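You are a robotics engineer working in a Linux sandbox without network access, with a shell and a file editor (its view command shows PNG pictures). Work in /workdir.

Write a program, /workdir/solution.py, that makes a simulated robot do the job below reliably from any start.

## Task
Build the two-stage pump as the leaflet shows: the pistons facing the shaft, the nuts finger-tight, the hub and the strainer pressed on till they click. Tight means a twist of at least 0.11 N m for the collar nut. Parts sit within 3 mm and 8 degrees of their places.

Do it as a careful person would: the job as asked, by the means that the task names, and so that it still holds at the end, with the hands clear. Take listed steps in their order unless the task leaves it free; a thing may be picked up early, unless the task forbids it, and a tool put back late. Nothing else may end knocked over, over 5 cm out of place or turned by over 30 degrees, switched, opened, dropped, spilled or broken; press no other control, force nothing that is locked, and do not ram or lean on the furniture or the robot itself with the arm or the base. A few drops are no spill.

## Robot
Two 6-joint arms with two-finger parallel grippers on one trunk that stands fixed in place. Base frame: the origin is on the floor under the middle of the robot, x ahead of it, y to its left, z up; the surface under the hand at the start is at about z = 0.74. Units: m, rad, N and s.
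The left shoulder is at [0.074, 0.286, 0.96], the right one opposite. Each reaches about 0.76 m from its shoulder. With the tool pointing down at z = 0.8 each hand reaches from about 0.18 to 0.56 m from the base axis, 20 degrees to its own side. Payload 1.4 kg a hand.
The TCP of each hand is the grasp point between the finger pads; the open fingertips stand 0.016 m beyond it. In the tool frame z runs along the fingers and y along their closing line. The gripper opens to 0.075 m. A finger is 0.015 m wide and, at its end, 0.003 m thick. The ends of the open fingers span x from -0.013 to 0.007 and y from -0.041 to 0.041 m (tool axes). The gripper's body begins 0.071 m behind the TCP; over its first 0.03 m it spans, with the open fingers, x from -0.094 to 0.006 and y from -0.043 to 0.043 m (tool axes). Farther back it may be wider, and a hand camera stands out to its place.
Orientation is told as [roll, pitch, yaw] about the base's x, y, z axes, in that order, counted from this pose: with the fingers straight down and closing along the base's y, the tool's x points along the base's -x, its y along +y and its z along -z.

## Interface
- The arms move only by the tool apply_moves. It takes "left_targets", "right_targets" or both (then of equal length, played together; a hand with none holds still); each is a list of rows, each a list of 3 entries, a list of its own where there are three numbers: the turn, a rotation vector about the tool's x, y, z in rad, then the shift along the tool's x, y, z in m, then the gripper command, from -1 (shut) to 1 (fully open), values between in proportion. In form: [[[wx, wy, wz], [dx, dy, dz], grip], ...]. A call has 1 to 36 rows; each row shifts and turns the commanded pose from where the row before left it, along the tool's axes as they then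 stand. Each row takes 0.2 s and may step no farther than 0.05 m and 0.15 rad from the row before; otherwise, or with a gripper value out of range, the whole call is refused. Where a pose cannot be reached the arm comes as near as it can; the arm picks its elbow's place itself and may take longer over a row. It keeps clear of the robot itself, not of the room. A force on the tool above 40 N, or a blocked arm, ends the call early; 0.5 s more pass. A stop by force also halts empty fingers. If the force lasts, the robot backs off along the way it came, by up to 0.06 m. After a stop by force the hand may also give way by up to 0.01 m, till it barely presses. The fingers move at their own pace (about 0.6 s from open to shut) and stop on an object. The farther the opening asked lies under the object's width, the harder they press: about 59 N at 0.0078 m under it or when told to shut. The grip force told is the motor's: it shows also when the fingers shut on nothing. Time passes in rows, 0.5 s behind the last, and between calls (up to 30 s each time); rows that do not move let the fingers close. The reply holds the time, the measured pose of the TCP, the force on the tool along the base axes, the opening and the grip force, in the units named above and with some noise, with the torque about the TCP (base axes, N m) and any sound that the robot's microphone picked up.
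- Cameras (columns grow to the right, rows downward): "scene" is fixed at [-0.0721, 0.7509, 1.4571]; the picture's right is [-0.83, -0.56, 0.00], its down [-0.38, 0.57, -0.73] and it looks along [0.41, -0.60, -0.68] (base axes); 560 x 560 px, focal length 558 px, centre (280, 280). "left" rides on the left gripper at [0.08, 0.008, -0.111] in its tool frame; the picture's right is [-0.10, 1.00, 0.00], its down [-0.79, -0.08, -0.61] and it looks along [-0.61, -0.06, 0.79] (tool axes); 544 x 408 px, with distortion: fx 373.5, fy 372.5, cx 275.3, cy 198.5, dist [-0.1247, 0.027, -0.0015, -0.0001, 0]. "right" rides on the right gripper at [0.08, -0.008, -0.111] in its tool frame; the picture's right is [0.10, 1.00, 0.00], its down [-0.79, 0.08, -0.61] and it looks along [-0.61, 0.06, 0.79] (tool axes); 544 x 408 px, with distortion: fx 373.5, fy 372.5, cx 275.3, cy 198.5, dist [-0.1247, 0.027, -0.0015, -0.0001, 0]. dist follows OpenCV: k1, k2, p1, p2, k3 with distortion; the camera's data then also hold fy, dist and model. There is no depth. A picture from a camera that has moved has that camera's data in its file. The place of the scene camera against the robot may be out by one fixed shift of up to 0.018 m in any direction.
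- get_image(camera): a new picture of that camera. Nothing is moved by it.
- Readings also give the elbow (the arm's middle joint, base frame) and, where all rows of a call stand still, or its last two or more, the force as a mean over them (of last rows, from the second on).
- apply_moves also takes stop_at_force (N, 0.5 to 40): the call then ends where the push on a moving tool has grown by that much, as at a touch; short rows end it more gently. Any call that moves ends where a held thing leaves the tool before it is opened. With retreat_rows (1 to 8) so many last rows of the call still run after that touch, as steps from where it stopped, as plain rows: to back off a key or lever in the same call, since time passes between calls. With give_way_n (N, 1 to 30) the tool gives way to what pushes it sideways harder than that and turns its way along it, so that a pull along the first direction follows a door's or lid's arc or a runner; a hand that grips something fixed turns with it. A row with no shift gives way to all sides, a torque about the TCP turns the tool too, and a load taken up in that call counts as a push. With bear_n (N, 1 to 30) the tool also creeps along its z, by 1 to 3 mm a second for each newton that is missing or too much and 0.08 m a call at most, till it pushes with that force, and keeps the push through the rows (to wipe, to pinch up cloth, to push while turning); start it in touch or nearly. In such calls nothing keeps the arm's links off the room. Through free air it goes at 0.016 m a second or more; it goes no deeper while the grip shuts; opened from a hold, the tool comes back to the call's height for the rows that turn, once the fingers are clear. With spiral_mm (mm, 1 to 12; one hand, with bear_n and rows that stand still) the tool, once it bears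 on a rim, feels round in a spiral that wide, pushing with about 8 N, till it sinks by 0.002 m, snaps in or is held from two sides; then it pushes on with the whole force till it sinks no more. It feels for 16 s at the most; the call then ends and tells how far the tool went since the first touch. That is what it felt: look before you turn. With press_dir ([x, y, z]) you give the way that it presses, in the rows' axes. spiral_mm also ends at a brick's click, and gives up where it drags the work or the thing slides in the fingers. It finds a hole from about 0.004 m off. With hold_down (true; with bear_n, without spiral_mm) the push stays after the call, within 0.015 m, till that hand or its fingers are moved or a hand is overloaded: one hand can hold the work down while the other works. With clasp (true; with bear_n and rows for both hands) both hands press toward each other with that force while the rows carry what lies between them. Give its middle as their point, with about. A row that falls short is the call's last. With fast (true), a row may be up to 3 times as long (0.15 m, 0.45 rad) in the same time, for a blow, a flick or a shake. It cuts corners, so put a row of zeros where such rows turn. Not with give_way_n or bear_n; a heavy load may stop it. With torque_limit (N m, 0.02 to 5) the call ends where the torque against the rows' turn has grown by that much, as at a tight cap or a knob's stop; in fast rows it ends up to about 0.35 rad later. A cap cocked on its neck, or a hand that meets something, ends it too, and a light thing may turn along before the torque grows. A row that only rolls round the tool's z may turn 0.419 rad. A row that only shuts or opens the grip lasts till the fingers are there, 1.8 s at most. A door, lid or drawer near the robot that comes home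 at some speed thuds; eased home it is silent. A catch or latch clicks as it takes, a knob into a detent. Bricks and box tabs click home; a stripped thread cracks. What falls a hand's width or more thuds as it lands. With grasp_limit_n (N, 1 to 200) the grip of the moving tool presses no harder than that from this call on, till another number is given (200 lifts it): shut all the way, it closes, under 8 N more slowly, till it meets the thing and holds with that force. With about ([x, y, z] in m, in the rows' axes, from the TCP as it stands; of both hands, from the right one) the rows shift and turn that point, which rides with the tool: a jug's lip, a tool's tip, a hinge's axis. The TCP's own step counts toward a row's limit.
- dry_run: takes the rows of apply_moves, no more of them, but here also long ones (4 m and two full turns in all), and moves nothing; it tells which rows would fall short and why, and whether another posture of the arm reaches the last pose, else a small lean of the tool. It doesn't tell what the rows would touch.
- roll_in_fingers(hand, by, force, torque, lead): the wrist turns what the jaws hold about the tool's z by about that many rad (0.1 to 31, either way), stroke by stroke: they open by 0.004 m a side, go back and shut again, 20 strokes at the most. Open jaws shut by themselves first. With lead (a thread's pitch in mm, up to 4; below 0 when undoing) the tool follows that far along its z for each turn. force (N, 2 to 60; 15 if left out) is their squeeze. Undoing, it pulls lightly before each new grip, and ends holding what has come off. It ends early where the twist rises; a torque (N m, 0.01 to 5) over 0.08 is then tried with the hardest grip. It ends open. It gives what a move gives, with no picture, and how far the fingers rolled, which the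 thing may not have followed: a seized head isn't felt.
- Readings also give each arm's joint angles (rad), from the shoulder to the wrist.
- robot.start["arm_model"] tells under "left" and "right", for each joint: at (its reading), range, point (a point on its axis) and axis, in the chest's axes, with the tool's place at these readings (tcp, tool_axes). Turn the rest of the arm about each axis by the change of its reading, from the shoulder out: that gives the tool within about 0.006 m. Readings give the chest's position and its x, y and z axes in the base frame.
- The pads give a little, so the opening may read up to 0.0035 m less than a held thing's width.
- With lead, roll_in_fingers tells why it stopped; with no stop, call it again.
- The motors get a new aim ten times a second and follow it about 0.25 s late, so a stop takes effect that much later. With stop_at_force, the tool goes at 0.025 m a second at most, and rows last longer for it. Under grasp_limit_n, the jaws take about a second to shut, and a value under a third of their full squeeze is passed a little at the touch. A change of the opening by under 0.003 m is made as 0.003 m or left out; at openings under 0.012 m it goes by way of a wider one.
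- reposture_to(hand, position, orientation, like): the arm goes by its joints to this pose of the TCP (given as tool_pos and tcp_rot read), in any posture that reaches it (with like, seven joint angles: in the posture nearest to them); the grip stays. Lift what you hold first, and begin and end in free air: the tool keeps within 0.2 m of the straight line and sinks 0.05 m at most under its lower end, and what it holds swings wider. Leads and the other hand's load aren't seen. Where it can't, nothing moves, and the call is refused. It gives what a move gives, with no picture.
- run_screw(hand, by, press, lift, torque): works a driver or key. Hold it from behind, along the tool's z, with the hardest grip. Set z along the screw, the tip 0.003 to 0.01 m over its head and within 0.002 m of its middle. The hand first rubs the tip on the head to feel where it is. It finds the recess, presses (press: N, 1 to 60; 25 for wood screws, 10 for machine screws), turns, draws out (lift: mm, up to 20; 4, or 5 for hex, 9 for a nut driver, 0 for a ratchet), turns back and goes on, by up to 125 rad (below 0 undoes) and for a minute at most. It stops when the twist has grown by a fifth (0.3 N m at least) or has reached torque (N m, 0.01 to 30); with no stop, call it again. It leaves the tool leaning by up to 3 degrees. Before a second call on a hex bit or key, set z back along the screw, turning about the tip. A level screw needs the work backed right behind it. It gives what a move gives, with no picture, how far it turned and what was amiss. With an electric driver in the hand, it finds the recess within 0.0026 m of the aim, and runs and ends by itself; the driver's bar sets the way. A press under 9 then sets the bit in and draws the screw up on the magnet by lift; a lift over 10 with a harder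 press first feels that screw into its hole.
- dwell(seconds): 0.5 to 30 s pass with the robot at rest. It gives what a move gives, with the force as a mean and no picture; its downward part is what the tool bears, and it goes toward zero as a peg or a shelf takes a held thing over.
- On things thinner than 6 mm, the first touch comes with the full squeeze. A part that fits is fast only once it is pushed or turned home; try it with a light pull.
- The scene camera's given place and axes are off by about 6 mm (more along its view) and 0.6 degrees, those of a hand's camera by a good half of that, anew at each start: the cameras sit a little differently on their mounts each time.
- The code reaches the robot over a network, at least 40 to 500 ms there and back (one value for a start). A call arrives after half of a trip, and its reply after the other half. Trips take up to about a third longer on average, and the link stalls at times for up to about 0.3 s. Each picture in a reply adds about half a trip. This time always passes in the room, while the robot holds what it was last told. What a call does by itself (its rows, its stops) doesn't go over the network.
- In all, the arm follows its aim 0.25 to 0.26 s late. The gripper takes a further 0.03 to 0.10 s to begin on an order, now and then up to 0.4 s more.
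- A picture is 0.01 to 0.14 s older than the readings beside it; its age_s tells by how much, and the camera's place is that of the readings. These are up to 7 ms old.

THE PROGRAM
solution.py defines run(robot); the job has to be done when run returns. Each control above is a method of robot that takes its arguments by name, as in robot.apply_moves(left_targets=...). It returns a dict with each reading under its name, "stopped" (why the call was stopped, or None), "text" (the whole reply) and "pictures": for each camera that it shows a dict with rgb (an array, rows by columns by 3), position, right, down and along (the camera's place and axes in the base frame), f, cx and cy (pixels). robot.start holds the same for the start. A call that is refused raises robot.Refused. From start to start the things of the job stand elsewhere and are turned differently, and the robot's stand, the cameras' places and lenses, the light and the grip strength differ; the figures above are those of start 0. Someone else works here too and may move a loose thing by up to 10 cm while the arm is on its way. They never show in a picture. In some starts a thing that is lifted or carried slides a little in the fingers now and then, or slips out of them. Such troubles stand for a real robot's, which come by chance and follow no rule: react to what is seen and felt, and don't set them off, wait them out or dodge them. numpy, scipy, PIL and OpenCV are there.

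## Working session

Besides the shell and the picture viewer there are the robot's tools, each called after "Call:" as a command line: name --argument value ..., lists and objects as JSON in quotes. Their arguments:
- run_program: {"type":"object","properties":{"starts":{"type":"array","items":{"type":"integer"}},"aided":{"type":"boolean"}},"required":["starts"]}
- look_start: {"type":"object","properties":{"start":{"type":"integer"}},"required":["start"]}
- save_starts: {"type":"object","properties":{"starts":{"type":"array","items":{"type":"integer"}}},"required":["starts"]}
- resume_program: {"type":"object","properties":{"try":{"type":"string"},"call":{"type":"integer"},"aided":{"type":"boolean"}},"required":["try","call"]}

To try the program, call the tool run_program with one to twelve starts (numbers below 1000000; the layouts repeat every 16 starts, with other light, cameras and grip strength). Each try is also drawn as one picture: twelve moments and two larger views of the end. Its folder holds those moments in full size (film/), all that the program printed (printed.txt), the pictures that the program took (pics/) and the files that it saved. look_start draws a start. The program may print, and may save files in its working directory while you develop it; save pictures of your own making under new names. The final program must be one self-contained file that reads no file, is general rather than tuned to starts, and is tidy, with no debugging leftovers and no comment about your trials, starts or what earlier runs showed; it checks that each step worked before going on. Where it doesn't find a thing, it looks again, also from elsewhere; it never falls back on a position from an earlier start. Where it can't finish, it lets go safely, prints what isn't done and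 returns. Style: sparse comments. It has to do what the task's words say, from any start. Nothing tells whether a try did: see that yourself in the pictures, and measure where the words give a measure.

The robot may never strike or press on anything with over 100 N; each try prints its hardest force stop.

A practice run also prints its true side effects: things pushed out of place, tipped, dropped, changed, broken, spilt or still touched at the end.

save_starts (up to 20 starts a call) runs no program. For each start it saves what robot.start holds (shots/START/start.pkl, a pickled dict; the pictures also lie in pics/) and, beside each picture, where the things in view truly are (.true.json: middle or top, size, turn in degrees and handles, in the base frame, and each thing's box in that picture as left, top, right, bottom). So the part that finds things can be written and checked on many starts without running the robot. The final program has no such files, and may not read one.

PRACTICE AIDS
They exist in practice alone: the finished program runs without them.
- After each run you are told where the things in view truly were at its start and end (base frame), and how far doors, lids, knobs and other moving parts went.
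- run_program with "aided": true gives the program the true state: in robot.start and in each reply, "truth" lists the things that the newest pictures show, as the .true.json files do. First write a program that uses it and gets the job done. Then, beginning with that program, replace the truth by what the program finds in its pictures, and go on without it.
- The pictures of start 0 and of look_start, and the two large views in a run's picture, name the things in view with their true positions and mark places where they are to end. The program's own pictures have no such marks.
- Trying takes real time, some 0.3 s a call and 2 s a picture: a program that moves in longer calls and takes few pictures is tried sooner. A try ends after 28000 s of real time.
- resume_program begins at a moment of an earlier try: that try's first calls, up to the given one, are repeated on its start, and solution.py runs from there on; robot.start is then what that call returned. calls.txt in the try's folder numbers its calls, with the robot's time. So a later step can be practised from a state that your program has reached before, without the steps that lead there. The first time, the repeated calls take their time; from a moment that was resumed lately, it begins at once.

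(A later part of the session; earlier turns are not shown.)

```bash
cd /workdir; ls; wc -l src/*.py dev/*.py; cat mk
```

```text
dev
mk
pics
runs
shots
solution.py
src
start0
tmp
    96 src/00_base.py
   210 src/10_shape.py
   183 src/20_view.py
   118 src/25_parts.py
   114 src/30_chain.py
   190 src/40_arm.py
   180 src/50_scene.py
   190 src/55_detect.py
   152 src/60_plan.py
   232 src/70_survey.py
     1 src/80_job.py
    13 dev/a1.py
    10 dev/a2.py
    30 dev/ba0.py
    64 dev/dbg.py
    29 dev/dl.py
    19 dev/e2.py
    38 dev/e3.py
    13 dev/e4.py
    39 dev/e5.py
    24 dev/fake.py
    48 dev/geo.py
    37 dev/lib.py
    44 dev/parts.py
    22 dev/t1.py
    36 dev/t10.py
    21 dev/t11.py
    11 dev/t12.py
    26 dev/t13.py
    12 dev/t14.py
    26 dev/t15.py
    20 dev/t16.py
    15 dev/t17.py
    11 dev/t18.py
    24 dev/t19.py
    25 dev/t2.py
    33 dev/t3.py
    59 dev/t4.py
    33 dev/t5.py
    38 dev/t6.py
     7 dev/t7.py
    21 dev/t8.py
    16 dev/t9.py
    21 dev/vv.py
    96 dev/xlib.py
  2647 total
#!/bin/bash
cd /workdir; python - "$@" <<'P'
import glob,sys
parts=[open(f).read().strip('\n') for f in sorted(glob.glob('src/*.py'))+['dev/%s.py'%a for a in sys.argv[1:]]]
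s='\n\n\n'.join(parts)+'\n'; compile(s,'solution.py','exec'); open('solution.py','w').write(s); print(s.count('\n'),'lines')
P
```

```bash
cd /workdir; cat src/00_base.py src/10_shape.py src/25_parts.py
```

```text
"""Assembles the two-stage pump of the leaflet with two arms and their hand cameras."""
import copy
import functools
import math

import cv2
import numpy as np
from scipy.ndimage import binary_erosion, maximum_filter1d
from scipy.spatial import ConvexHull
from scipy.spatial.transform import Rotation

MM = 1e-3
DEG = math.pi / 180
X, Y, Z = np.eye(3)
TABLE = 0.74


class Trouble(Exception):
    """Something went wrong in a step that may be tried again."""


class Failure(Exception):
    """The job can't go on."""


# ---------------------------------------------------------------- rigid frames

def rot(vector):
    return cv2.Rodrigues(np.array(vector, float))[0]


def rotvec(matrix):
    return Rotation.from_matrix(matrix[:3, :3]).as_rotvec()


def frame(position=(0, 0, 0), rotation=None):
    result = np.eye(4)
    result[:3, 3] = position
    if rotation is not None:
        result[:3, :3] = rotation
    return result


def flat(x=0.0, y=0.0, z=0.0, yaw=0.0):
    return frame((x, y, z), rot(Z * yaw))


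def twist(vector):
    return frame(vector[:3], rot(vector[3:]))


def untwist(pose):
    return np.r_[pose[:3, 3], rotvec(pose)]


def inv(pose):
    return frame(-pose[:3, :3].T @ pose[:3, 3], pose[:3, :3].T)


def carry(pose, points):
    return np.asarray(points) @ pose[:3, :3].T + pose[:3, 3]


def shifted(pose, vector):
    return frame(pose[:3, 3] + vector, pose[:3, :3])


def turned(pose, vector, about=None):
    about = pose[:3, 3] if about is None else about
    return frame(about, rot(vector)) @ frame(-about) @ pose


def yaw_of(pose):
    return math.atan2(pose[1, 0], pose[0, 0])


def tilt_of(pose):
    return math.acos(np.clip(pose[2, 2], -1, 1))


def wrap(angle, period=2 * math.pi):
    return (angle + period / 2) % period - period / 2


def norm(vector):
    return np.linalg.norm(vector, axis=-1)


def unit(vector):
    return vector / np.maximum(norm(vector)[..., None], 1e-12)


def polar(radius, angle):
    return np.stack([radius * np.cos(angle), radius * np.sin(angle)], -1)


# ---------------------------------------------------------------- solid models (drawn in mm)

def circle(radius, at=(0, 0)):
    return polar(radius, np.arange(48) * math.pi / 24) + at


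def box(x0, x1, y0, y1):
    return np.array([[x0, y0], [x1, y0], [x1, y1], [x0, y1]], float)


def hexagon(across, at=(0, 0), turn=0.0):
    return polar(across / math.sqrt(3), turn + np.arange(6) * math.pi / 3) + at


def around(*outlines):
    points = np.vstack(outlines)
    return points[ConvexHull(points).vertices]


def spun(outline, angle):
    return np.asarray(outline, float) @ rot(Z * angle)[:2, :2].T


class Prism:
    def __init__(self, outline, z0, z1, colour=None, cut=False, pose=None, rims=(1, 1), sides=1):
        self.outline, self.z0, self.z1 = np.asarray(outline, float), z0, z1
        self.colour, self.cut, self.rims, self.sides = colour, cut, rims, sides
        self.pose = np.eye(4) if pose is None else pose
        self.origin = self.outline.min(0) - 1
        self.mask = np.zeros(tuple((np.ptp(self.outline, axis=0) * 5 + 11).astype(int))[::-1], np.uint8)
        cv2.fillPoly(self.mask, [np.round((self.outline - self.origin) * 80).astype(np.int32)], 1, shift=4)

    def corners(self):
        return carry(self.pose, np.vstack([np.c_[self.outline, np.full(len(self.outline), z)]
                                           for z in (self.z0, self.z1)]))

    def holds(self, points):
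        local = carry(inv(self.pose), points)
        cell = np.clip(np.round((local[:, :2] - self.origin) * 5), 0, np.array(self.mask.shape[::-1]) - 1).astype(int)
        return (self.mask[cell[:, 1], cell[:, 0]] > 0) & (local[:, 2] > self.z0) & (local[:, 2] < self.z1)

    def edges(self, step):
        """Rows of point, tangent, two face normals, weight and the smoothness of the side there."""
        ring = np.c_[self.outline, np.zeros(len(self.outline))]
        legs = np.roll(ring, -1, 0) - ring
        out = np.cross(unit(legs), Z)
        stations = np.r_[0, np.cumsum(norm(legs))]
        count = max(16, int(stations[-1] / step))
        along = (np.arange(count) + 0.5) * stations[-1] / count
        leg = np.searchsorted(stations, along) - 1
        points = ring[leg] + unit(legs)[leg] * (along - stations[leg])[:, None]
        rows = []
        for z, up, weight in zip((self.z0, self.z1), (-Z, Z), self.rims):
            rows.append(np.c_[points + Z * z, unit(legs)[leg], out[leg], np.tile(np.r_[up, weight, 0], (count, 1))])
        before = np.roll(out, 1, 0)
        smooth = (before * out).sum(1) > 0.9
        levels = max(1, int((self.z1 - self.z0) / step))
        for z in self.z0 + (np.arange(levels) + 0.5) * (self.z1 - self.z0) / levels:
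            rows.append(np.c_[ring + Z * z, np.tile(Z, (len(ring), 1)), before, out,
                              np.full(len(ring), self.sides), smooth])
        rows = np.vstack(rows)
        rows[:, :3] = carry(self.pose, rows[:, :3])
        rows[:, 3:12] = (rows[:, 3:12].reshape(-1, 3) @ self.pose[:3, :3].T).reshape(-1, 9)
        return rows

    def faces(self, step):
        """Rows of point and normal on both ends and, if the prism is round, on its side."""
        low, high = self.outline.min(0), self.outline.max(0)
        grid = np.mgrid[low[0]:high[0]:step, low[1]:high[1]:step].reshape(2, -1).T + step / 3
        grid = grid[np.all([self.holds(carry(self.pose, np.c_[grid + side, np.full(len(grid), self.z1 - 0.05)]))
                            for side in polar(0.8, np.arange(4) * math.pi / 2)], 0)]
        rows = [np.c_[grid, np.tile(np.r_[z, up], (len(grid), 1))] for z, up in ((self.z0, -Z), (self.z1, Z))]
        if len(self.outline) == 48:
            ring = self.outline[::2]
            rows += [np.c_[ring, np.full(24, z), unit(ring - ring.mean(0)), np.zeros(24)]
                     for z in np.arange(self.z0 + step, self.z1 - step / 2, step)]
        rows = np.vstack(rows)
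        return np.c_[carry(self.pose, rows[:, :3]), rows[:, 3:] @ self.pose[:3, :3].T]


class Wedge:
    """The convex hull of some points."""
    colour, cut = None, False

    def __init__(self, points, weight=1):
        self.hull, self.weight = ConvexHull(np.array(points, float)), weight

    def corners(self):
        return self.hull.points

    def holds(self, points):
        return (points @ self.hull.equations[:, :3].T + self.hull.equations[:, 3] < 0).all(1)

    def edges(self, step):
        rows, normals = [], self.hull.equations[:, :3]
        for face, others in enumerate(self.hull.neighbors):
            for k, other in enumerate(others):
                if other > face and normals[face] @ normals[other] < 0.94:
                    a, b = self.hull.points[np.delete(self.hull.simplices[face], k)]
                    count = int(norm(b - a) / step) + 1
                    rows += [np.r_[a + (b - a) * (i + 0.5) / count, unit(b - a), normals[face], normals[other],
                                   self.weight, 0] for i in range(count)]
        return np.array(rows)


def hole(outline, z0, z1, **options):
    return Prism(outline, z0, z1, cut=True, **options)


class Shape:
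    """A solid made of pieces added and cut in turn, with the edges and colours that a camera sees of it."""

    def __init__(self, pieces, step=1.5, cell=0.6):
        self.pieces, self.cell = pieces, cell * MM
        corners = np.vstack([piece.corners() for piece in pieces if not piece.cut])
        self.low, self.high = corners.min(0) * MM, corners.max(0) * MM
        self.middle, self.radius = (self.low + self.high) / 2, norm(self.high - self.low) / 2
        hull = ConvexHull(corners * MM)
        self.hull, self.bounds = hull.points[hull.vertices], np.unique(hull.equations.round(5), axis=0)
        self.voxels = self._voxels(cell)
        self._edges(step)
        self._colours(step)

    def _piece_at(self, points):
        which = np.full(len(points), -1)
        for index, piece in enumerate(self.pieces):
            which[piece.holds(points)] = -1 if piece.cut else index
        return which

    def _voxels(self, cell):
        size = np.ceil((self.high - self.low) / self.cell).astype(int) + 2
        voxels = np.zeros(size, bool)
        for piece in self.pieces:
            span = (piece.corners() * MM - self.low) / self.cell + 1
            first, last = np.maximum(span.min(0).astype(int), 1), np.minimum(span.max(0).astype(int) + 1, size - 1)
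            part = tuple(slice(a, b) for a, b in zip(first, last))
            centres = (np.mgrid[part].reshape(3, -1).T - 0.5) * cell + self.low / MM
            voxels[part][piece.holds(centres).reshape(last - first)] = not piece.cut
        return voxels

    def _edges(self, step):
        rows = np.vstack([piece.edges(step) for piece in self.pieces])
        rows = rows[rows[:, 12] > 0]
        smooth = rows[:, 13] > 0
        first = unit(rows[:, 6:9] + rows[:, 9:12])
        second = np.cross(rows[:, 3:6], first)
        sides = np.array([first, second, -first, -second])
        filled = np.array([self._piece_at(rows[:, :3] + 0.45 * side) for side in sides])
        paint = np.array([str(piece.colour) for piece in self.pieces] + ["air"])[filled]
        count = (filled >= 0).sum(0)
        two_tone = (count == 2) & np.array([len(set(column)) > 2 for column in paint.T])
        keep = np.where(smooth, (filled[0] >= 0) != (filled[2] >= 0), (count % 2 == 1) | two_tone)
        rows, away = rows[keep], unit(((filled < 0)[..., None] * sides).sum(0))[keep]
        self.points, self.tangents, self.weights = rows[:, :3] * MM, rows[:, 3:6], rows[:, 12]
        self.normals, self.smooth = rows[:, 6:12].reshape(-1, 2, 3), smooth[keep]
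        self.away = np.where(self.smooth[:, None], first[keep] * np.where(filled[0, keep] < 0, 1, -1)[:, None], away)

    def _colours(self, step):
        spots = [np.zeros((0, 8))]
        for index, piece in enumerate(self.pieces):
            if piece.colour:
                rows = piece.faces(1.6 * step)
                inner = np.all([self._piece_at(rows[:, :3] - rows[:, 3:] * (0.2 + np.abs(rows[:, 3:] @ side) * 0.8)[:, None]
                                               + 0.8 * side) == index for side in (X, Y, -X, -Y)], 0)
                rows = rows[inner & (self._piece_at(rows[:, :3] + 0.3 * rows[:, 3:]) < 0)]
                spots.append(np.c_[rows, np.tile([index, piece.colour], (len(rows), 1))])
        spots = np.vstack(spots)
        self.spots, self.spot_normals = spots[:, :3] * MM, spots[:, 3:6]
        self.patches, self.colours = spots[:, 6:].astype(int).T

    def true_colours(self, eye, up):
        """Indices of the spots that are seen from the eye and don't mirror the ground."""
        rays = unit(eye - self.spots)
        facing = (rays * self.spot_normals).sum(1)
        index = np.flatnonzero((facing > 0.25) & ((2 * facing[:, None] * self.spot_normals - rays) @ up > 0.1))
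        return index[~self.hides(self.spots[index] + self.spot_normals[index] * 2 * self.cell, eye)]

    def skin(self, step):
        """Points all over the surface, about `step` mm apart."""
        cells = np.argwhere(self.voxels & ~binary_erosion(self.voxels))
        points = np.vstack([self.points, (cells - 0.5) * self.cell + self.low])
        boxes = ((points - self.low) / (step * MM)).astype(int) @ [1, 1000, 1000000]
        return points[np.unique(boxes, return_index=True)[1]]

    def holds(self, points):
        cell = np.clip((points - self.low) / self.cell + 1, 0, np.array(self.voxels.shape) - 1).astype(np.int32)
        return self.voxels[cell[..., 0], cell[..., 1], cell[..., 2]]

    def envelops(self, points):
        return (points @ self.bounds[:, :3].T + self.bounds[:, 3] < -MM).all(1)

    def hides(self, points, eye):
        rays = eye - points
        rays = np.where(np.abs(rays) < 1e-9, 1e-9, rays)
        near, far = (self.low - points) / rays, (self.high - points) / rays
        enter, leave = np.maximum(np.minimum(near, far).max(1), 0), np.minimum(np.maximum(near, far).min(1), 1)
        hit = enter < leave
        if hit.any():
            count = int(min(70, ((leave - enter) * norm(rays))[hit].max() / self.cell / 1.5)) + 2
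            steps = enter[hit, None] + (leave - enter)[hit, None] * np.linspace(0, 1, count) ** 1.3
            hit[hit] = self.holds(points[hit, None] + rays[hit, None] * steps[..., None]).any(1)
        return hit

    def outline(self, eye):
        """Indices of the edge samples that can be seen from the eye."""
        facing = np.einsum("ijk,ik->ij", self.normals, eye - self.points)
        index = np.flatnonzero(~self.smooth | (facing[:, 0] * facing[:, 1] < 0))
        return index[~self.hides(self.points[index] + self.away[index] * self.cell * 1.2, eye)]


# ---------------------------------------------------------------- the parts and the hand (mm)

WARM, GREY = 8, 9
STUDS = [90 * DEG, 210 * DEG, 330 * DEG]
STUD_RING = 47


def rod(radius, z0, z1, chamfer, colour=None, **options):
    return [Prism(circle(radius), z0, z1 - chamfer, **options),
            Prism(circle(radius - chamfer), z1 - chamfer - 0.1, z1, colour, rims=(0, 1), sides=0)]


def gear():
    flank = [(10.5, 2.3), (15, 1.7), (17.6, 0.8)]
    tooth = [(radius, -width) for radius, width in flank] + flank[::-1]
    teeth = np.vstack([spun(tooth, k * math.pi / 5) for k in range(10)])
    return [Prism(circle(5.9), 0, 11, rims=(0.5, 0)), Prism(teeth, 9.7, 23.4, GREY, rims=(0.5, 1), sides=0.4)]


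def ridge(angle, radii, levels):
    """A radial jaw or leg; each level is its height and its half widths at the two radii."""
    points = [(radius, side * width, z) for z, *widths in levels for radius, width in zip(radii, widths)
              for side in (1, -1)]
    return Wedge(np.array(points) @ rot(Z * angle).T)


def housing():
    pieces = [Prism(box(-85, 85, -100, 100), 0, 10, GREY, rims=(0.4, 1)),
              Prism(box(-112, -80, -29.5, 29.5), 0, 10, GREY, rims=(0.4, 1)),
              Prism(around(circle(62), circle(19.2, (-87.6, 0))), 9, 45.8, GREY, rims=(0, 1)),
              hole(circle(7.2, (-88, 0)), 20, 45.8, rims=(0, 1))]
    for centre in ((0, 0), (0, -30)):
        pieces += [hole(circle(18.3, centre), 31.7, 45.8, rims=(0.5, 1)), hole(circle(6.4, centre), 15, 31.7, rims=(0, 1))]
    pieces += [Prism(circle(3.5, polar(STUD_RING, angle)), 30, 95.2) for angle in STUDS]
    for side in (1, -1):
        pieces += [Prism(circle(6.5, (74.1 * side, y)), 9, 12.6, rims=(0, 0.5), sides=0) for y in (89.1, -89.1)]
        pieces.append(Prism(box(-12.3, 12.3, *sorted([50 * side, 84 * side])), 9, 26.5, rims=(0, 1)))
    return pieces


def eccentric():
    return Prism(circle(9.6, (1.5, 0)), 35, 55.3)


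def shaft():
    return gear() + [Prism(circle(11.3), 20, 41.6), eccentric(),
                     Prism(circle(7.45), 50, 87.6, GREY)] + rod(6, 80, 100, 1.5, GREY)


def port_plate():
    pieces = [Prism(circle(58), 0, 7, GREY, rims=(0.5, 1)), Prism(circle(18.4), 7, 17.6, WARM),
              hole(circle(11.8), 0, 17.6, rims=(0.5, 1)), hole(circle(6.45, (0, -30)), 0, 7, rims=(0.5, 1))]
    for angle in STUDS:
        pieces += [hole(circle(4.45, polar(STUD_RING, angle)), 0, 7, rims=(0.5, 1)),
                   Prism(circle(1.7, polar(37, angle)), 7, 12.5, rims=(0.3, 0.3), sides=0.3)]
    return pieces


def plate_holes():
    return [Prism(circle(6.45, (0, -30)), 5, 7, rims=(0, 1), sides=0)] + [
        Prism(circle(4.45, polar(STUD_RING, angle)), 5, 7, rims=(0, 1), sides=0) for angle in STUDS]


def bearing(outer, seal, race, bore, height, colour):
    return [Prism(circle(outer), 0, height, GREY, rims=(0.5, 1)),
            Prism(circle(seal), height - 1, height, colour, rims=(0, 1), sides=0),
            Prism(circle(race), height - 1, height, rims=(0, 1), sides=0), hole(circle(bore), 0, height, rims=(0.3, 1))]


def piston():
    across = rot(Y * math.pi / 2)
    return [Prism(box(-15, 12, -12, 12), 0, 25.7, GREY),
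            Prism(circle(6), -24.7, -14.5, pose=frame((0, 0, 17), across), rims=(1, 0.3)),
            Prism(hexagon(12), 11.5, 14.4, pose=frame((0, 0, 14.4), across), rims=(0.6, 1)),
            hole(circle(4.4), 0, 25.7), hole(circle(2.4, (-10, 0)), 0, 25.7)]


def carrier():
    ends = [polar(STUD_RING, angle) for angle in STUDS]
    return [Prism(around(*[circle(12.6, end) for end in ends]), 0, 7.4, WARM, rims=(0.7, 1)),
            Prism(circle(21.4), 7.4, 19, WARM, rims=(0.5, 1)), hole(circle(17.85), 7.5, 19, rims=(0.4, 1)),
            hole(circle(10.5), 0, 7.5, rims=(1, 0.5))] + [hole(circle(4.45, end), 0, 7.4) for end in ends]


def nut():
    return [Prism(circle(9), 0, 1.6, WARM), Prism(hexagon(13.2, turn=30 * DEG), 1.6, 16, WARM, rims=(0.3, 1), sides=0.6),
            hole(circle(4.1), 0, 16)]


def hub():
    jaws = [ridge(k * 120 * DEG, (11, 19.7), [(12.5, 3.5, 6), (22.5, 3.5, 6), (25, 1.9, 3.4)]) for k in range(3)]
    return [Prism(circle(20), 0, 13, GREY, rims=(0.6, 1)), hole(circle(6.2), 0, 13)] + jaws


def spider():
    levels = [(0, 1, 2.1), (1.8, 1.9, 3.3), (9.2, 1.9, 3.3), (11, 1, 2.1)]
    return [Prism(circle(10.3), 0, 10.3, WARM, rims=(0.5, 1))] + [
        ridge((30 + k * 60) * DEG, (9.3, 20), levels) for k in range(6)]


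def strainer():
    return [Prism(circle(7), 0, 15, GREY), Prism(circle(18), 13.2, 16.1), Prism(circle(17.1), 16, 50, GREY),
            Prism(circle(18), 49.3, 52, GREY)]


def gear_board():
    corners = [circle(8, (x, y)) for x in (-97, 97) for y in (-27, 27)]
    return [Prism(around(*corners), 0, 20, GREY, rims=(0.5, 1))] + [hole(circle(6.3, (x, 0)), 0, 20, rims=(0, 1))
                                                                    for x in (-70, 0, 70)]


def finger(side):
    """A finger, with y counted from its inner face."""
    def level(z, front, back, inner, outer, outer_back):
        return [(front, side * inner, z), (front, side * outer, z), (back, side * inner, z), (back, side * outer_back, z)]

    knee = level(-11.9, 6.1, -29, 0.8, 7.65, 3.8)
    return [Wedge(level(14.5, 6.2, -5.6, 0, 2.9, 2.9) + knee), Wedge(knee + level(-50, 7.4, -62.9, 4.05, 22, 7))]
```

```bash
cd /workdir; cat src/20_view.py src/30_chain.py
```

```text
# ---------------------------------------------------------------- pictures and model fitting

class View:
    """A picture with the pose of its camera; `blocked` marks the pixels that show the fingers."""

    def __init__(self, picture):
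        self.rgb = picture["rgb"][:290]
        axes = np.array([picture["right"], picture["down"], picture["along"]], float).T
        self.told = frame(picture["position"], Rotation.from_matrix(axes).as_matrix())
        self.pose = self.told
        self.focal = np.array([picture["f"], picture.get("fy", picture["f"])])
        self.centre = np.array([picture["cx"], picture["cy"]])
        self.dist = np.array(picture.get("dist", np.zeros(5)), float)
        self.blocked = np.zeros(self.rgb.shape[:2], bool)
        self._slopes = self._tints = None

    def shrunk(self, scale):
        small = copy.copy(self)
        small.rgb = cv2.resize(self.rgb, None, fx=scale, fy=scale, interpolation=cv2.INTER_AREA)
        small.blocked = cv2.resize(self.blocked.astype(np.uint8), small.rgb.shape[1::-1]) > 0
        small.focal, small.centre = self.focal * scale, (self.centre + 0.5) * scale - 0.5
        small._slopes = small._tints = None
        return small

    @property
    def slopes(self):
        if self._slopes is None:
            tone = cv2.GaussianBlur(np.sqrt(self.rgb.astype(np.float32) + 10) * 16, (0, 0), 0.6)
            self._slopes = [cv2.Scharr(tone, cv2.CV_32F, *order, scale=1 / 32) for order in ((1, 0), (0, 1))]
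        return self._slopes

    @property
    def tints(self):
        """How WARM and how GREY each pixel is; the green mat is neither."""
        if self._tints is None:
            red, green, blue = np.moveaxis(cv2.GaussianBlur(self.rgb.astype(np.float32), (0, 0), 0.7), 2, 0)
            total = red + green + blue + 40
            warm = np.clip(((red - blue) / total - 0.06) / 0.07, 0, 1)
            mat = np.clip(((green - red) / total - 0.02) / 0.05, 0, 1)
            self._tints = np.array([warm, 1 - np.maximum(warm, mat)])
        return self._tints

    def layers(self):
        """How much of an edge lies near each pixel, for eight directions of its normal; then WARM and GREY."""
        gx, gy = self.slopes
        xx, xy, yy = (cv2.transform(product, np.full((1, 3), 1 / 3)) for product in (gx * gx, gx * gy, gy * gy))
        edges = []
        for cos, sin in polar(1.0, np.arange(8) * math.pi / 8).tolist():
            across = xx * cos ** 2 + xy * (2 * cos * sin) + yy * sin ** 2
            edge = cv2.dilate((across / (xx + yy + 1e-6)) ** 3 * across / (across + 36), np.ones((3, 3)))
            edges.append(cv2.GaussianBlur(edge, (0, 0), 0.9))
        return np.concatenate([np.array(edges) - 0.5 * np.roll(edges, 4, 0), self.tints]) * ~self.blocked

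    def pixels(self, points):
        local = (points - self.pose[:3, 3]) @ self.pose[:3, :3]
        x, y = np.moveaxis(np.clip(local[..., :2] / np.maximum(local[..., 2:], 1e-3), -1.3, 1.3), -1, 0)
        k1, k2, p1, p2, k3 = self.dist
        r2 = x * x + y * y
        gain = 1 + r2 * (k1 + r2 * (k2 + r2 * k3))
        return np.stack([x * gain + 2 * p1 * x * y + p2 * (r2 + 2 * x * x),
                         y * gain + p1 * (r2 + 2 * y * y) + 2 * p2 * x * y], -1) * self.focal + self.centre

    def on_level(self, pixels, height):
        matrix = np.array([[self.focal[0], 0, self.centre[0]], [0, self.focal[1], self.centre[1]], [0, 0, 1]])
        plain = cv2.undistortPoints(np.array(pixels, float).reshape(-1, 1, 2), matrix, self.dist)[:, 0]
        rays = np.c_[plain, np.ones(len(plain))] @ self.pose[:3, :3].T
        return self.pose[:3, 3] + rays * ((height - self.pose[2, 3]) / np.minimum(rays[:, 2], -1e-3))[:, None]

    def normals(self, points, tangents):
        """The pixels of edge samples, their normals in the picture and their lengths in pixels to the metre."""
        pixels = self.pixels(points)
        along = (self.pixels(points + tangents * 1e-4) - pixels) * 1e4
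        return pixels, unit(along)[..., ::-1] * [1, -1], norm(along)

    def shows(self, pixels, margin=3):
        size = np.array(self.rgb.shape[1::-1])
        cell = np.clip(np.round(pixels), 0, size - 1).astype(int)
        return ((pixels > margin) & (pixels < size - 1 - margin)).all(-1) & ~self.blocked[cell[..., 1], cell[..., 0]]

    def clear(self, points, others):
        """Which of the points are in the picture and hidden by none of the (shape, pose) pairs."""
        seen = self.shows(self.pixels(points))
        for shape, pose in others:
            if seen.any():
                back = inv(pose)
                seen[seen] = ~shape.hides(carry(back, points[seen]), carry(back, self.pose[:3, 3]))
        return seen

    def edges(self, shape, pose, others=()):
        """Visible edge samples of a shape: their indices, places, pixels, normals in the picture and weights."""
        index = shape.outline(carry(inv(pose), self.pose[:3, 3]))
        index = index[self.clear(carry(pose, shape.points[index] + shape.away[index] * 1.3 * MM), others)]
        points = carry(pose, shape.points[index])
        pixels, normals, length = self.normals(points, shape.tangents[index] @ pose[:3, :3].T)
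        length = np.minimum(length * norm(points - self.pose[:3, 3]) / self.focal[0], 1)
        return index, points, pixels, normals, shape.weights[index] * length

    def crossings(self, pixels, normals, reach):
        """Offsets and strengths of the picture's edges that lie across each normal."""
        offsets = np.arange(-reach - 0.5, reach + 0.6, 0.5)
        grid = (pixels[:, None] + normals[:, None] * offsets[:, None]).astype(np.float32)
        gx, gy = (cv2.remap(slope, grid, None, cv2.INTER_LINEAR) for slope in self.slopes)
        across = ((gx * normals[:, :1, None] + gy * normals[:, 1:, None]) ** 2).mean(2)
        power = np.sqrt(across)
        left, middle, right = power[:, :-2], power[:, 1:-1], power[:, 2:]
        aligned = (across / ((gx ** 2 + gy ** 2).mean(2) + 1e-6))[:, 1:-1] ** 2
        strength = (middle > left) & (middle >= right) & self.shows(grid[:, 1:-1], 1)
        strength = strength * aligned * middle ** 2 / (middle ** 2 + 5.0 ** 2)
        return offsets[1:-1] + 0.25 * (left - right) / np.minimum(left - 2 * middle + right, -1e-6), strength


class Fit:
    """The pose at which some shapes lie on the edges of the pictures.

    Each sight is (view, shape, pose, others). All poses are moved alike: by `move`, a twist in the frame `about`
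    whose expected size is `sigma`.
    """

    def __init__(self, sights, about, sigma, reaches=(6, 3, 2), start=None):
        sigma = np.maximum(sigma, 1e-7)
        prior = np.diag(sigma ** -2.0)
        state = np.zeros(6) if start is None else np.array(start, float)
        self.quality, self.weakest, self.count, self.info = 0.0, 0.0, 0.0, np.zeros((6, 6))
        for reach in reaches:
            rows = [row for row in (self._rows(sight, about, state, reach) for sight in sights) if row]
            if not rows:
                break
            jacobian, offsets, strength, weight, normals = (np.concatenate(column) for column in zip(*rows))
            step = np.zeros(6)
            for blur in np.geomspace(reach * 0.55, max(0.6, reach * 0.2), 7):
                pull = strength * np.exp(-0.5 * ((offsets - (jacobian @ step)[:, None]) / blur) ** 2)
                total = pull.sum(1)
                aim = (pull * offsets).sum(1) / (total + 1e-9)
                trust = weight * total / (total + 0.25) / (1.5 + blur) ** 2
                self.info = jacobian.T @ (jacobian * trust[:, None])
                step = np.linalg.solve(self.info + prior, jacobian.T @ (trust * aim) - prior @ state)
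            state = state + step
            match = (strength * np.exp(-0.5 * (offsets - (jacobian @ step)[:, None]) ** 2 / 0.9 ** 2)).max(1)
            self.count = weight.sum()
            self.quality = (weight * match).sum() / (self.count + 5)
            shares = weight * (polar(1.0, np.arange(6) * math.pi / 6) @ normals.T) ** 4
            self.weakest = (shares @ match / (shares.sum(1) + 2)).min()
        self.state = state
        self.spread = np.sqrt(np.diag(np.linalg.inv(self.info + prior)))
        self.move = about @ twist(state) @ inv(about)

    @staticmethod
    def _rows(sight, about, state, reach):
        view, shape, pose, others = sight
        moved = about @ twist(state)
        move = moved @ inv(about)
        _, points, pixels, normals, weight = view.edges(shape, move @ pose, others)
        if len(points) == 0:
            return None
        axes = about[:3, :3].T
        nudges = [np.broadcast_to(axis, points.shape) for axis in axes]
        nudges += [np.cross(axis, points - moved[:3, 3]) for axis in axes]
        jacobian = np.stack([((view.pixels(points + 1e-5 * nudge) - pixels) * normals).sum(1) * 1e5
                             for nudge in nudges], 1)
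        return (jacobian, *view.crossings(pixels, normals, reach), weight, normals)


def layer_of(normals):
    return np.round(np.arctan2(normals[..., 1], normals[..., 0]) * 8 / math.pi).astype(int) % 8


def best_fit(sights, about, sigma, reaches, starts, enough=1.0):
    best = None
    for start in starts:
        fit = Fit(sights, about, sigma, reaches, start)
        if best is None or fit.quality > best.quality:
            best = fit
        if best.quality > enough:
            break
    return best


def scatter(sigma, count):
    return np.vstack([np.zeros(6), np.random.default_rng(0).normal(0, sigma, (count - 1, 6))])


def sizes(shift, turn):
    return np.r_[np.broadcast_to(shift, 3) * MM, np.broadcast_to(turn, 3) * DEG]
# ---------------------------------------------------------------- kinematics

DOWN = np.diag([-1.0, 1.0, -1.0])
JOINTS = [0, 1, 3, 4, 5, 6]


def read_pose(reply, side):
    return frame(reply[side + "_tool_pos"], Rotation.from_euler("xyz", reply[side + "_tcp_rot"]).as_matrix() @ DOWN)


def gaps(goals, poses):
    """Shifts and turns, in the outer axes, that take each pose to its goal."""
    turns = goals[:, :3, :3] @ poses[:, :3, :3].transpose(0, 2, 1)
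    return np.c_[goals[:, :3, 3] - poses[:, :3, 3], Rotation.from_matrix(turns).as_rotvec()]


class Chain:
    """An arm's joints, and how the true tool lies off its readings (joint offsets, sag, base and tool)."""
    PRIOR = np.r_[[0.05] * 6, [0.04] * 4, [0.015, 0.015, 0.008], [0.02] * 3, [0.003] * 3, [0.015] * 3]

    def __init__(self, start, side):
        model = start["arm_model"][side]
        chest = frame(start["chest position"], Rotation.from_matrix(np.array(start["chest axes"]).T).as_matrix())
        self.at, self.range = np.array(model["at"])[JOINTS], np.array(model["range"])[JOINTS]
        self.points = carry(chest, np.array(model["point"])[JOINTS])
        self.axes = unit(np.array(model["axis"])[JOINTS]) @ chest[:3, :3].T
        self.home = chest @ frame(model["tcp"], Rotation.from_matrix(np.array(model["tool_axes"]).T).as_matrix())
        self.screws = np.zeros((6, 4, 4))
        for screw, axis, point in zip(self.screws, self.axes, self.points):
            screw[:3, :3], screw[:3, 3] = np.cross(axis, -np.eye(3)), np.cross(point, axis)
        self.shoulder = np.r_[self.points[0, :2], self.points[1, 2]]
        self.range[2, 0] = 0.45
        self.sightings = []
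        self.adopt(np.zeros(len(self.PRIOR)))

    def adopt(self, errors):
        self.errors = errors
        self.base = frame(self.shoulder) @ twist(errors[10:16]) @ frame(-self.shoulder)
        self.tool = twist(errors[16:])

    def nominal(self, joints):
        """Tool poses, Jacobians and the joints' places for rows of joint angles."""
        pose, axes, points = np.broadcast_to(np.eye(4), (len(joints), 4, 4)), [], []
        for k, screw in enumerate(self.screws):
            axes.append(pose[:, :3, :3] @ self.axes[k])
            points.append(pose[:, :3, :3] @ self.points[k] + pose[:, :3, 3])
            angle = (joints[:, k] - self.at[k])[:, None, None]
            pose = pose @ (np.eye(4) + np.sin(angle) * screw + (1 - np.cos(angle)) * (screw @ screw))
        pose, axes, points = pose @ self.home, np.stack(axes, 1), np.stack(points, 1)
        jacobian = np.concatenate([np.cross(axes, pose[:, None, :3, 3] - points), axes], 2).transpose(0, 2, 1)
        return pose, jacobian, points

    def _bend(self, jacobian):
        return self.errors[:6] + np.pad(self.errors[6:10] * jacobian[:, 2, 1:5], ((0, 0), (1, 1)))

    def warp(self, joints):
        """The frames that turn tool readings at these joint angles into true poses."""
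        pose, jacobian, _ = self.nominal(joints)
        return self.base @ self.nominal(joints + self._bend(jacobian))[0] @ np.linalg.inv(pose)

    def true(self, reading, joints):
        return self.warp(joints[None])[0] @ reading @ self.tool

    def reading(self, pose, joints):
        return inv(self.warp(joints[None])[0]) @ pose @ inv(self.tool)

    def solve(self, poses, near=None):
        """Joint angles for true tool poses, and how far (rad) each stays from the limits; below 0 if out of reach."""
        goals = inv(self.base) @ np.array(poses).reshape(-1, 4, 4) @ inv(self.tool)
        if near is None:
            away = goals[:, :2, 3] - 0.08 * goals[:, :2, 2] + 0.043 * -goals[:, :2, 0] - self.shoulder[:2]
            heading = np.arctan2(away[:, 1], away[:, 0])
            spin = wrap(np.arctan2(-goals[:, 0, 1], goals[:, 1, 1]) - heading)
            joints = np.tile([0, 0.7, 1.3, 0.9, 1.57, 0], (len(goals), 1))
            joints[:, 0], joints[:, 5] = heading * self.axes[0, 2], spin * np.sign(self.axes[5, 2])
        else:
            joints = np.broadcast_to(near, (len(goals), 6)) + self.errors[:6]
        for _ in range(14):
            pose, jacobian, _ = self.nominal(joints)
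            gap, across = gaps(goals, pose), jacobian.transpose(0, 2, 1)
            if np.abs(gap).max(initial=0) < 1e-5:
                break
            step = np.linalg.solve(across @ jacobian + 2e-5 * np.eye(6), across @ gap[..., None])[..., 0]
            joints = joints + step / np.maximum(1, np.abs(step).max(1, keepdims=True) / 0.45)
        joints = joints - self._bend(jacobian)
        room = np.minimum(joints - self.range[:, 0], self.range[:, 1] - joints).min(1) - 0.1
        return joints, np.where(np.abs(gap).max(1) < 3e-4, room, -1.0)

    def learn(self, joints, reading, pose, info):
        """Adds a true tool pose seen in a picture and fits the errors anew."""
        cover = np.linalg.inv(info + np.diag([50.0] * 3 + [10.0] * 3) ** 2) + np.diag([4e-4] * 3 + [2e-3] * 3) ** 2
        self.sightings.append((joints, reading, pose, np.linalg.cholesky(np.linalg.inv(cover)).T))
        self._refit()

    def rebase(self, move):
        self.sightings = [(joints, reading, move @ pose, scale) for joints, reading, pose, scale in self.sightings]
        self.errors[10:16] = untwist(frame(-self.shoulder) @ move @ self.base @ frame(self.shoulder))
        self._refit()

    def _refit(self):
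        joints, readings, poses, scales = (np.array(column) for column in zip(*self.sightings))

        def misses(errors):
            self.adopt(errors)
            return np.einsum("ijk,ik->ij", scales, gaps(poses, self.warp(joints) @ readings @ self.tool))

        errors = self.errors
        for _ in range(3):
            miss = misses(errors)
            weight = np.repeat(1 / (1 + (miss ** 2).sum(1) / 25), 6)
            slope = np.array([(miss - misses(errors + 1e-5 * axis)).ravel() * 1e5 for axis in np.eye(len(errors))])
            normal = (slope * weight) @ slope.T + np.diag(self.PRIOR ** -2)
            errors = errors + np.linalg.solve(normal, (slope * weight) @ miss.ravel() - errors / self.PRIOR ** 2)
        self.adopt(errors)
```

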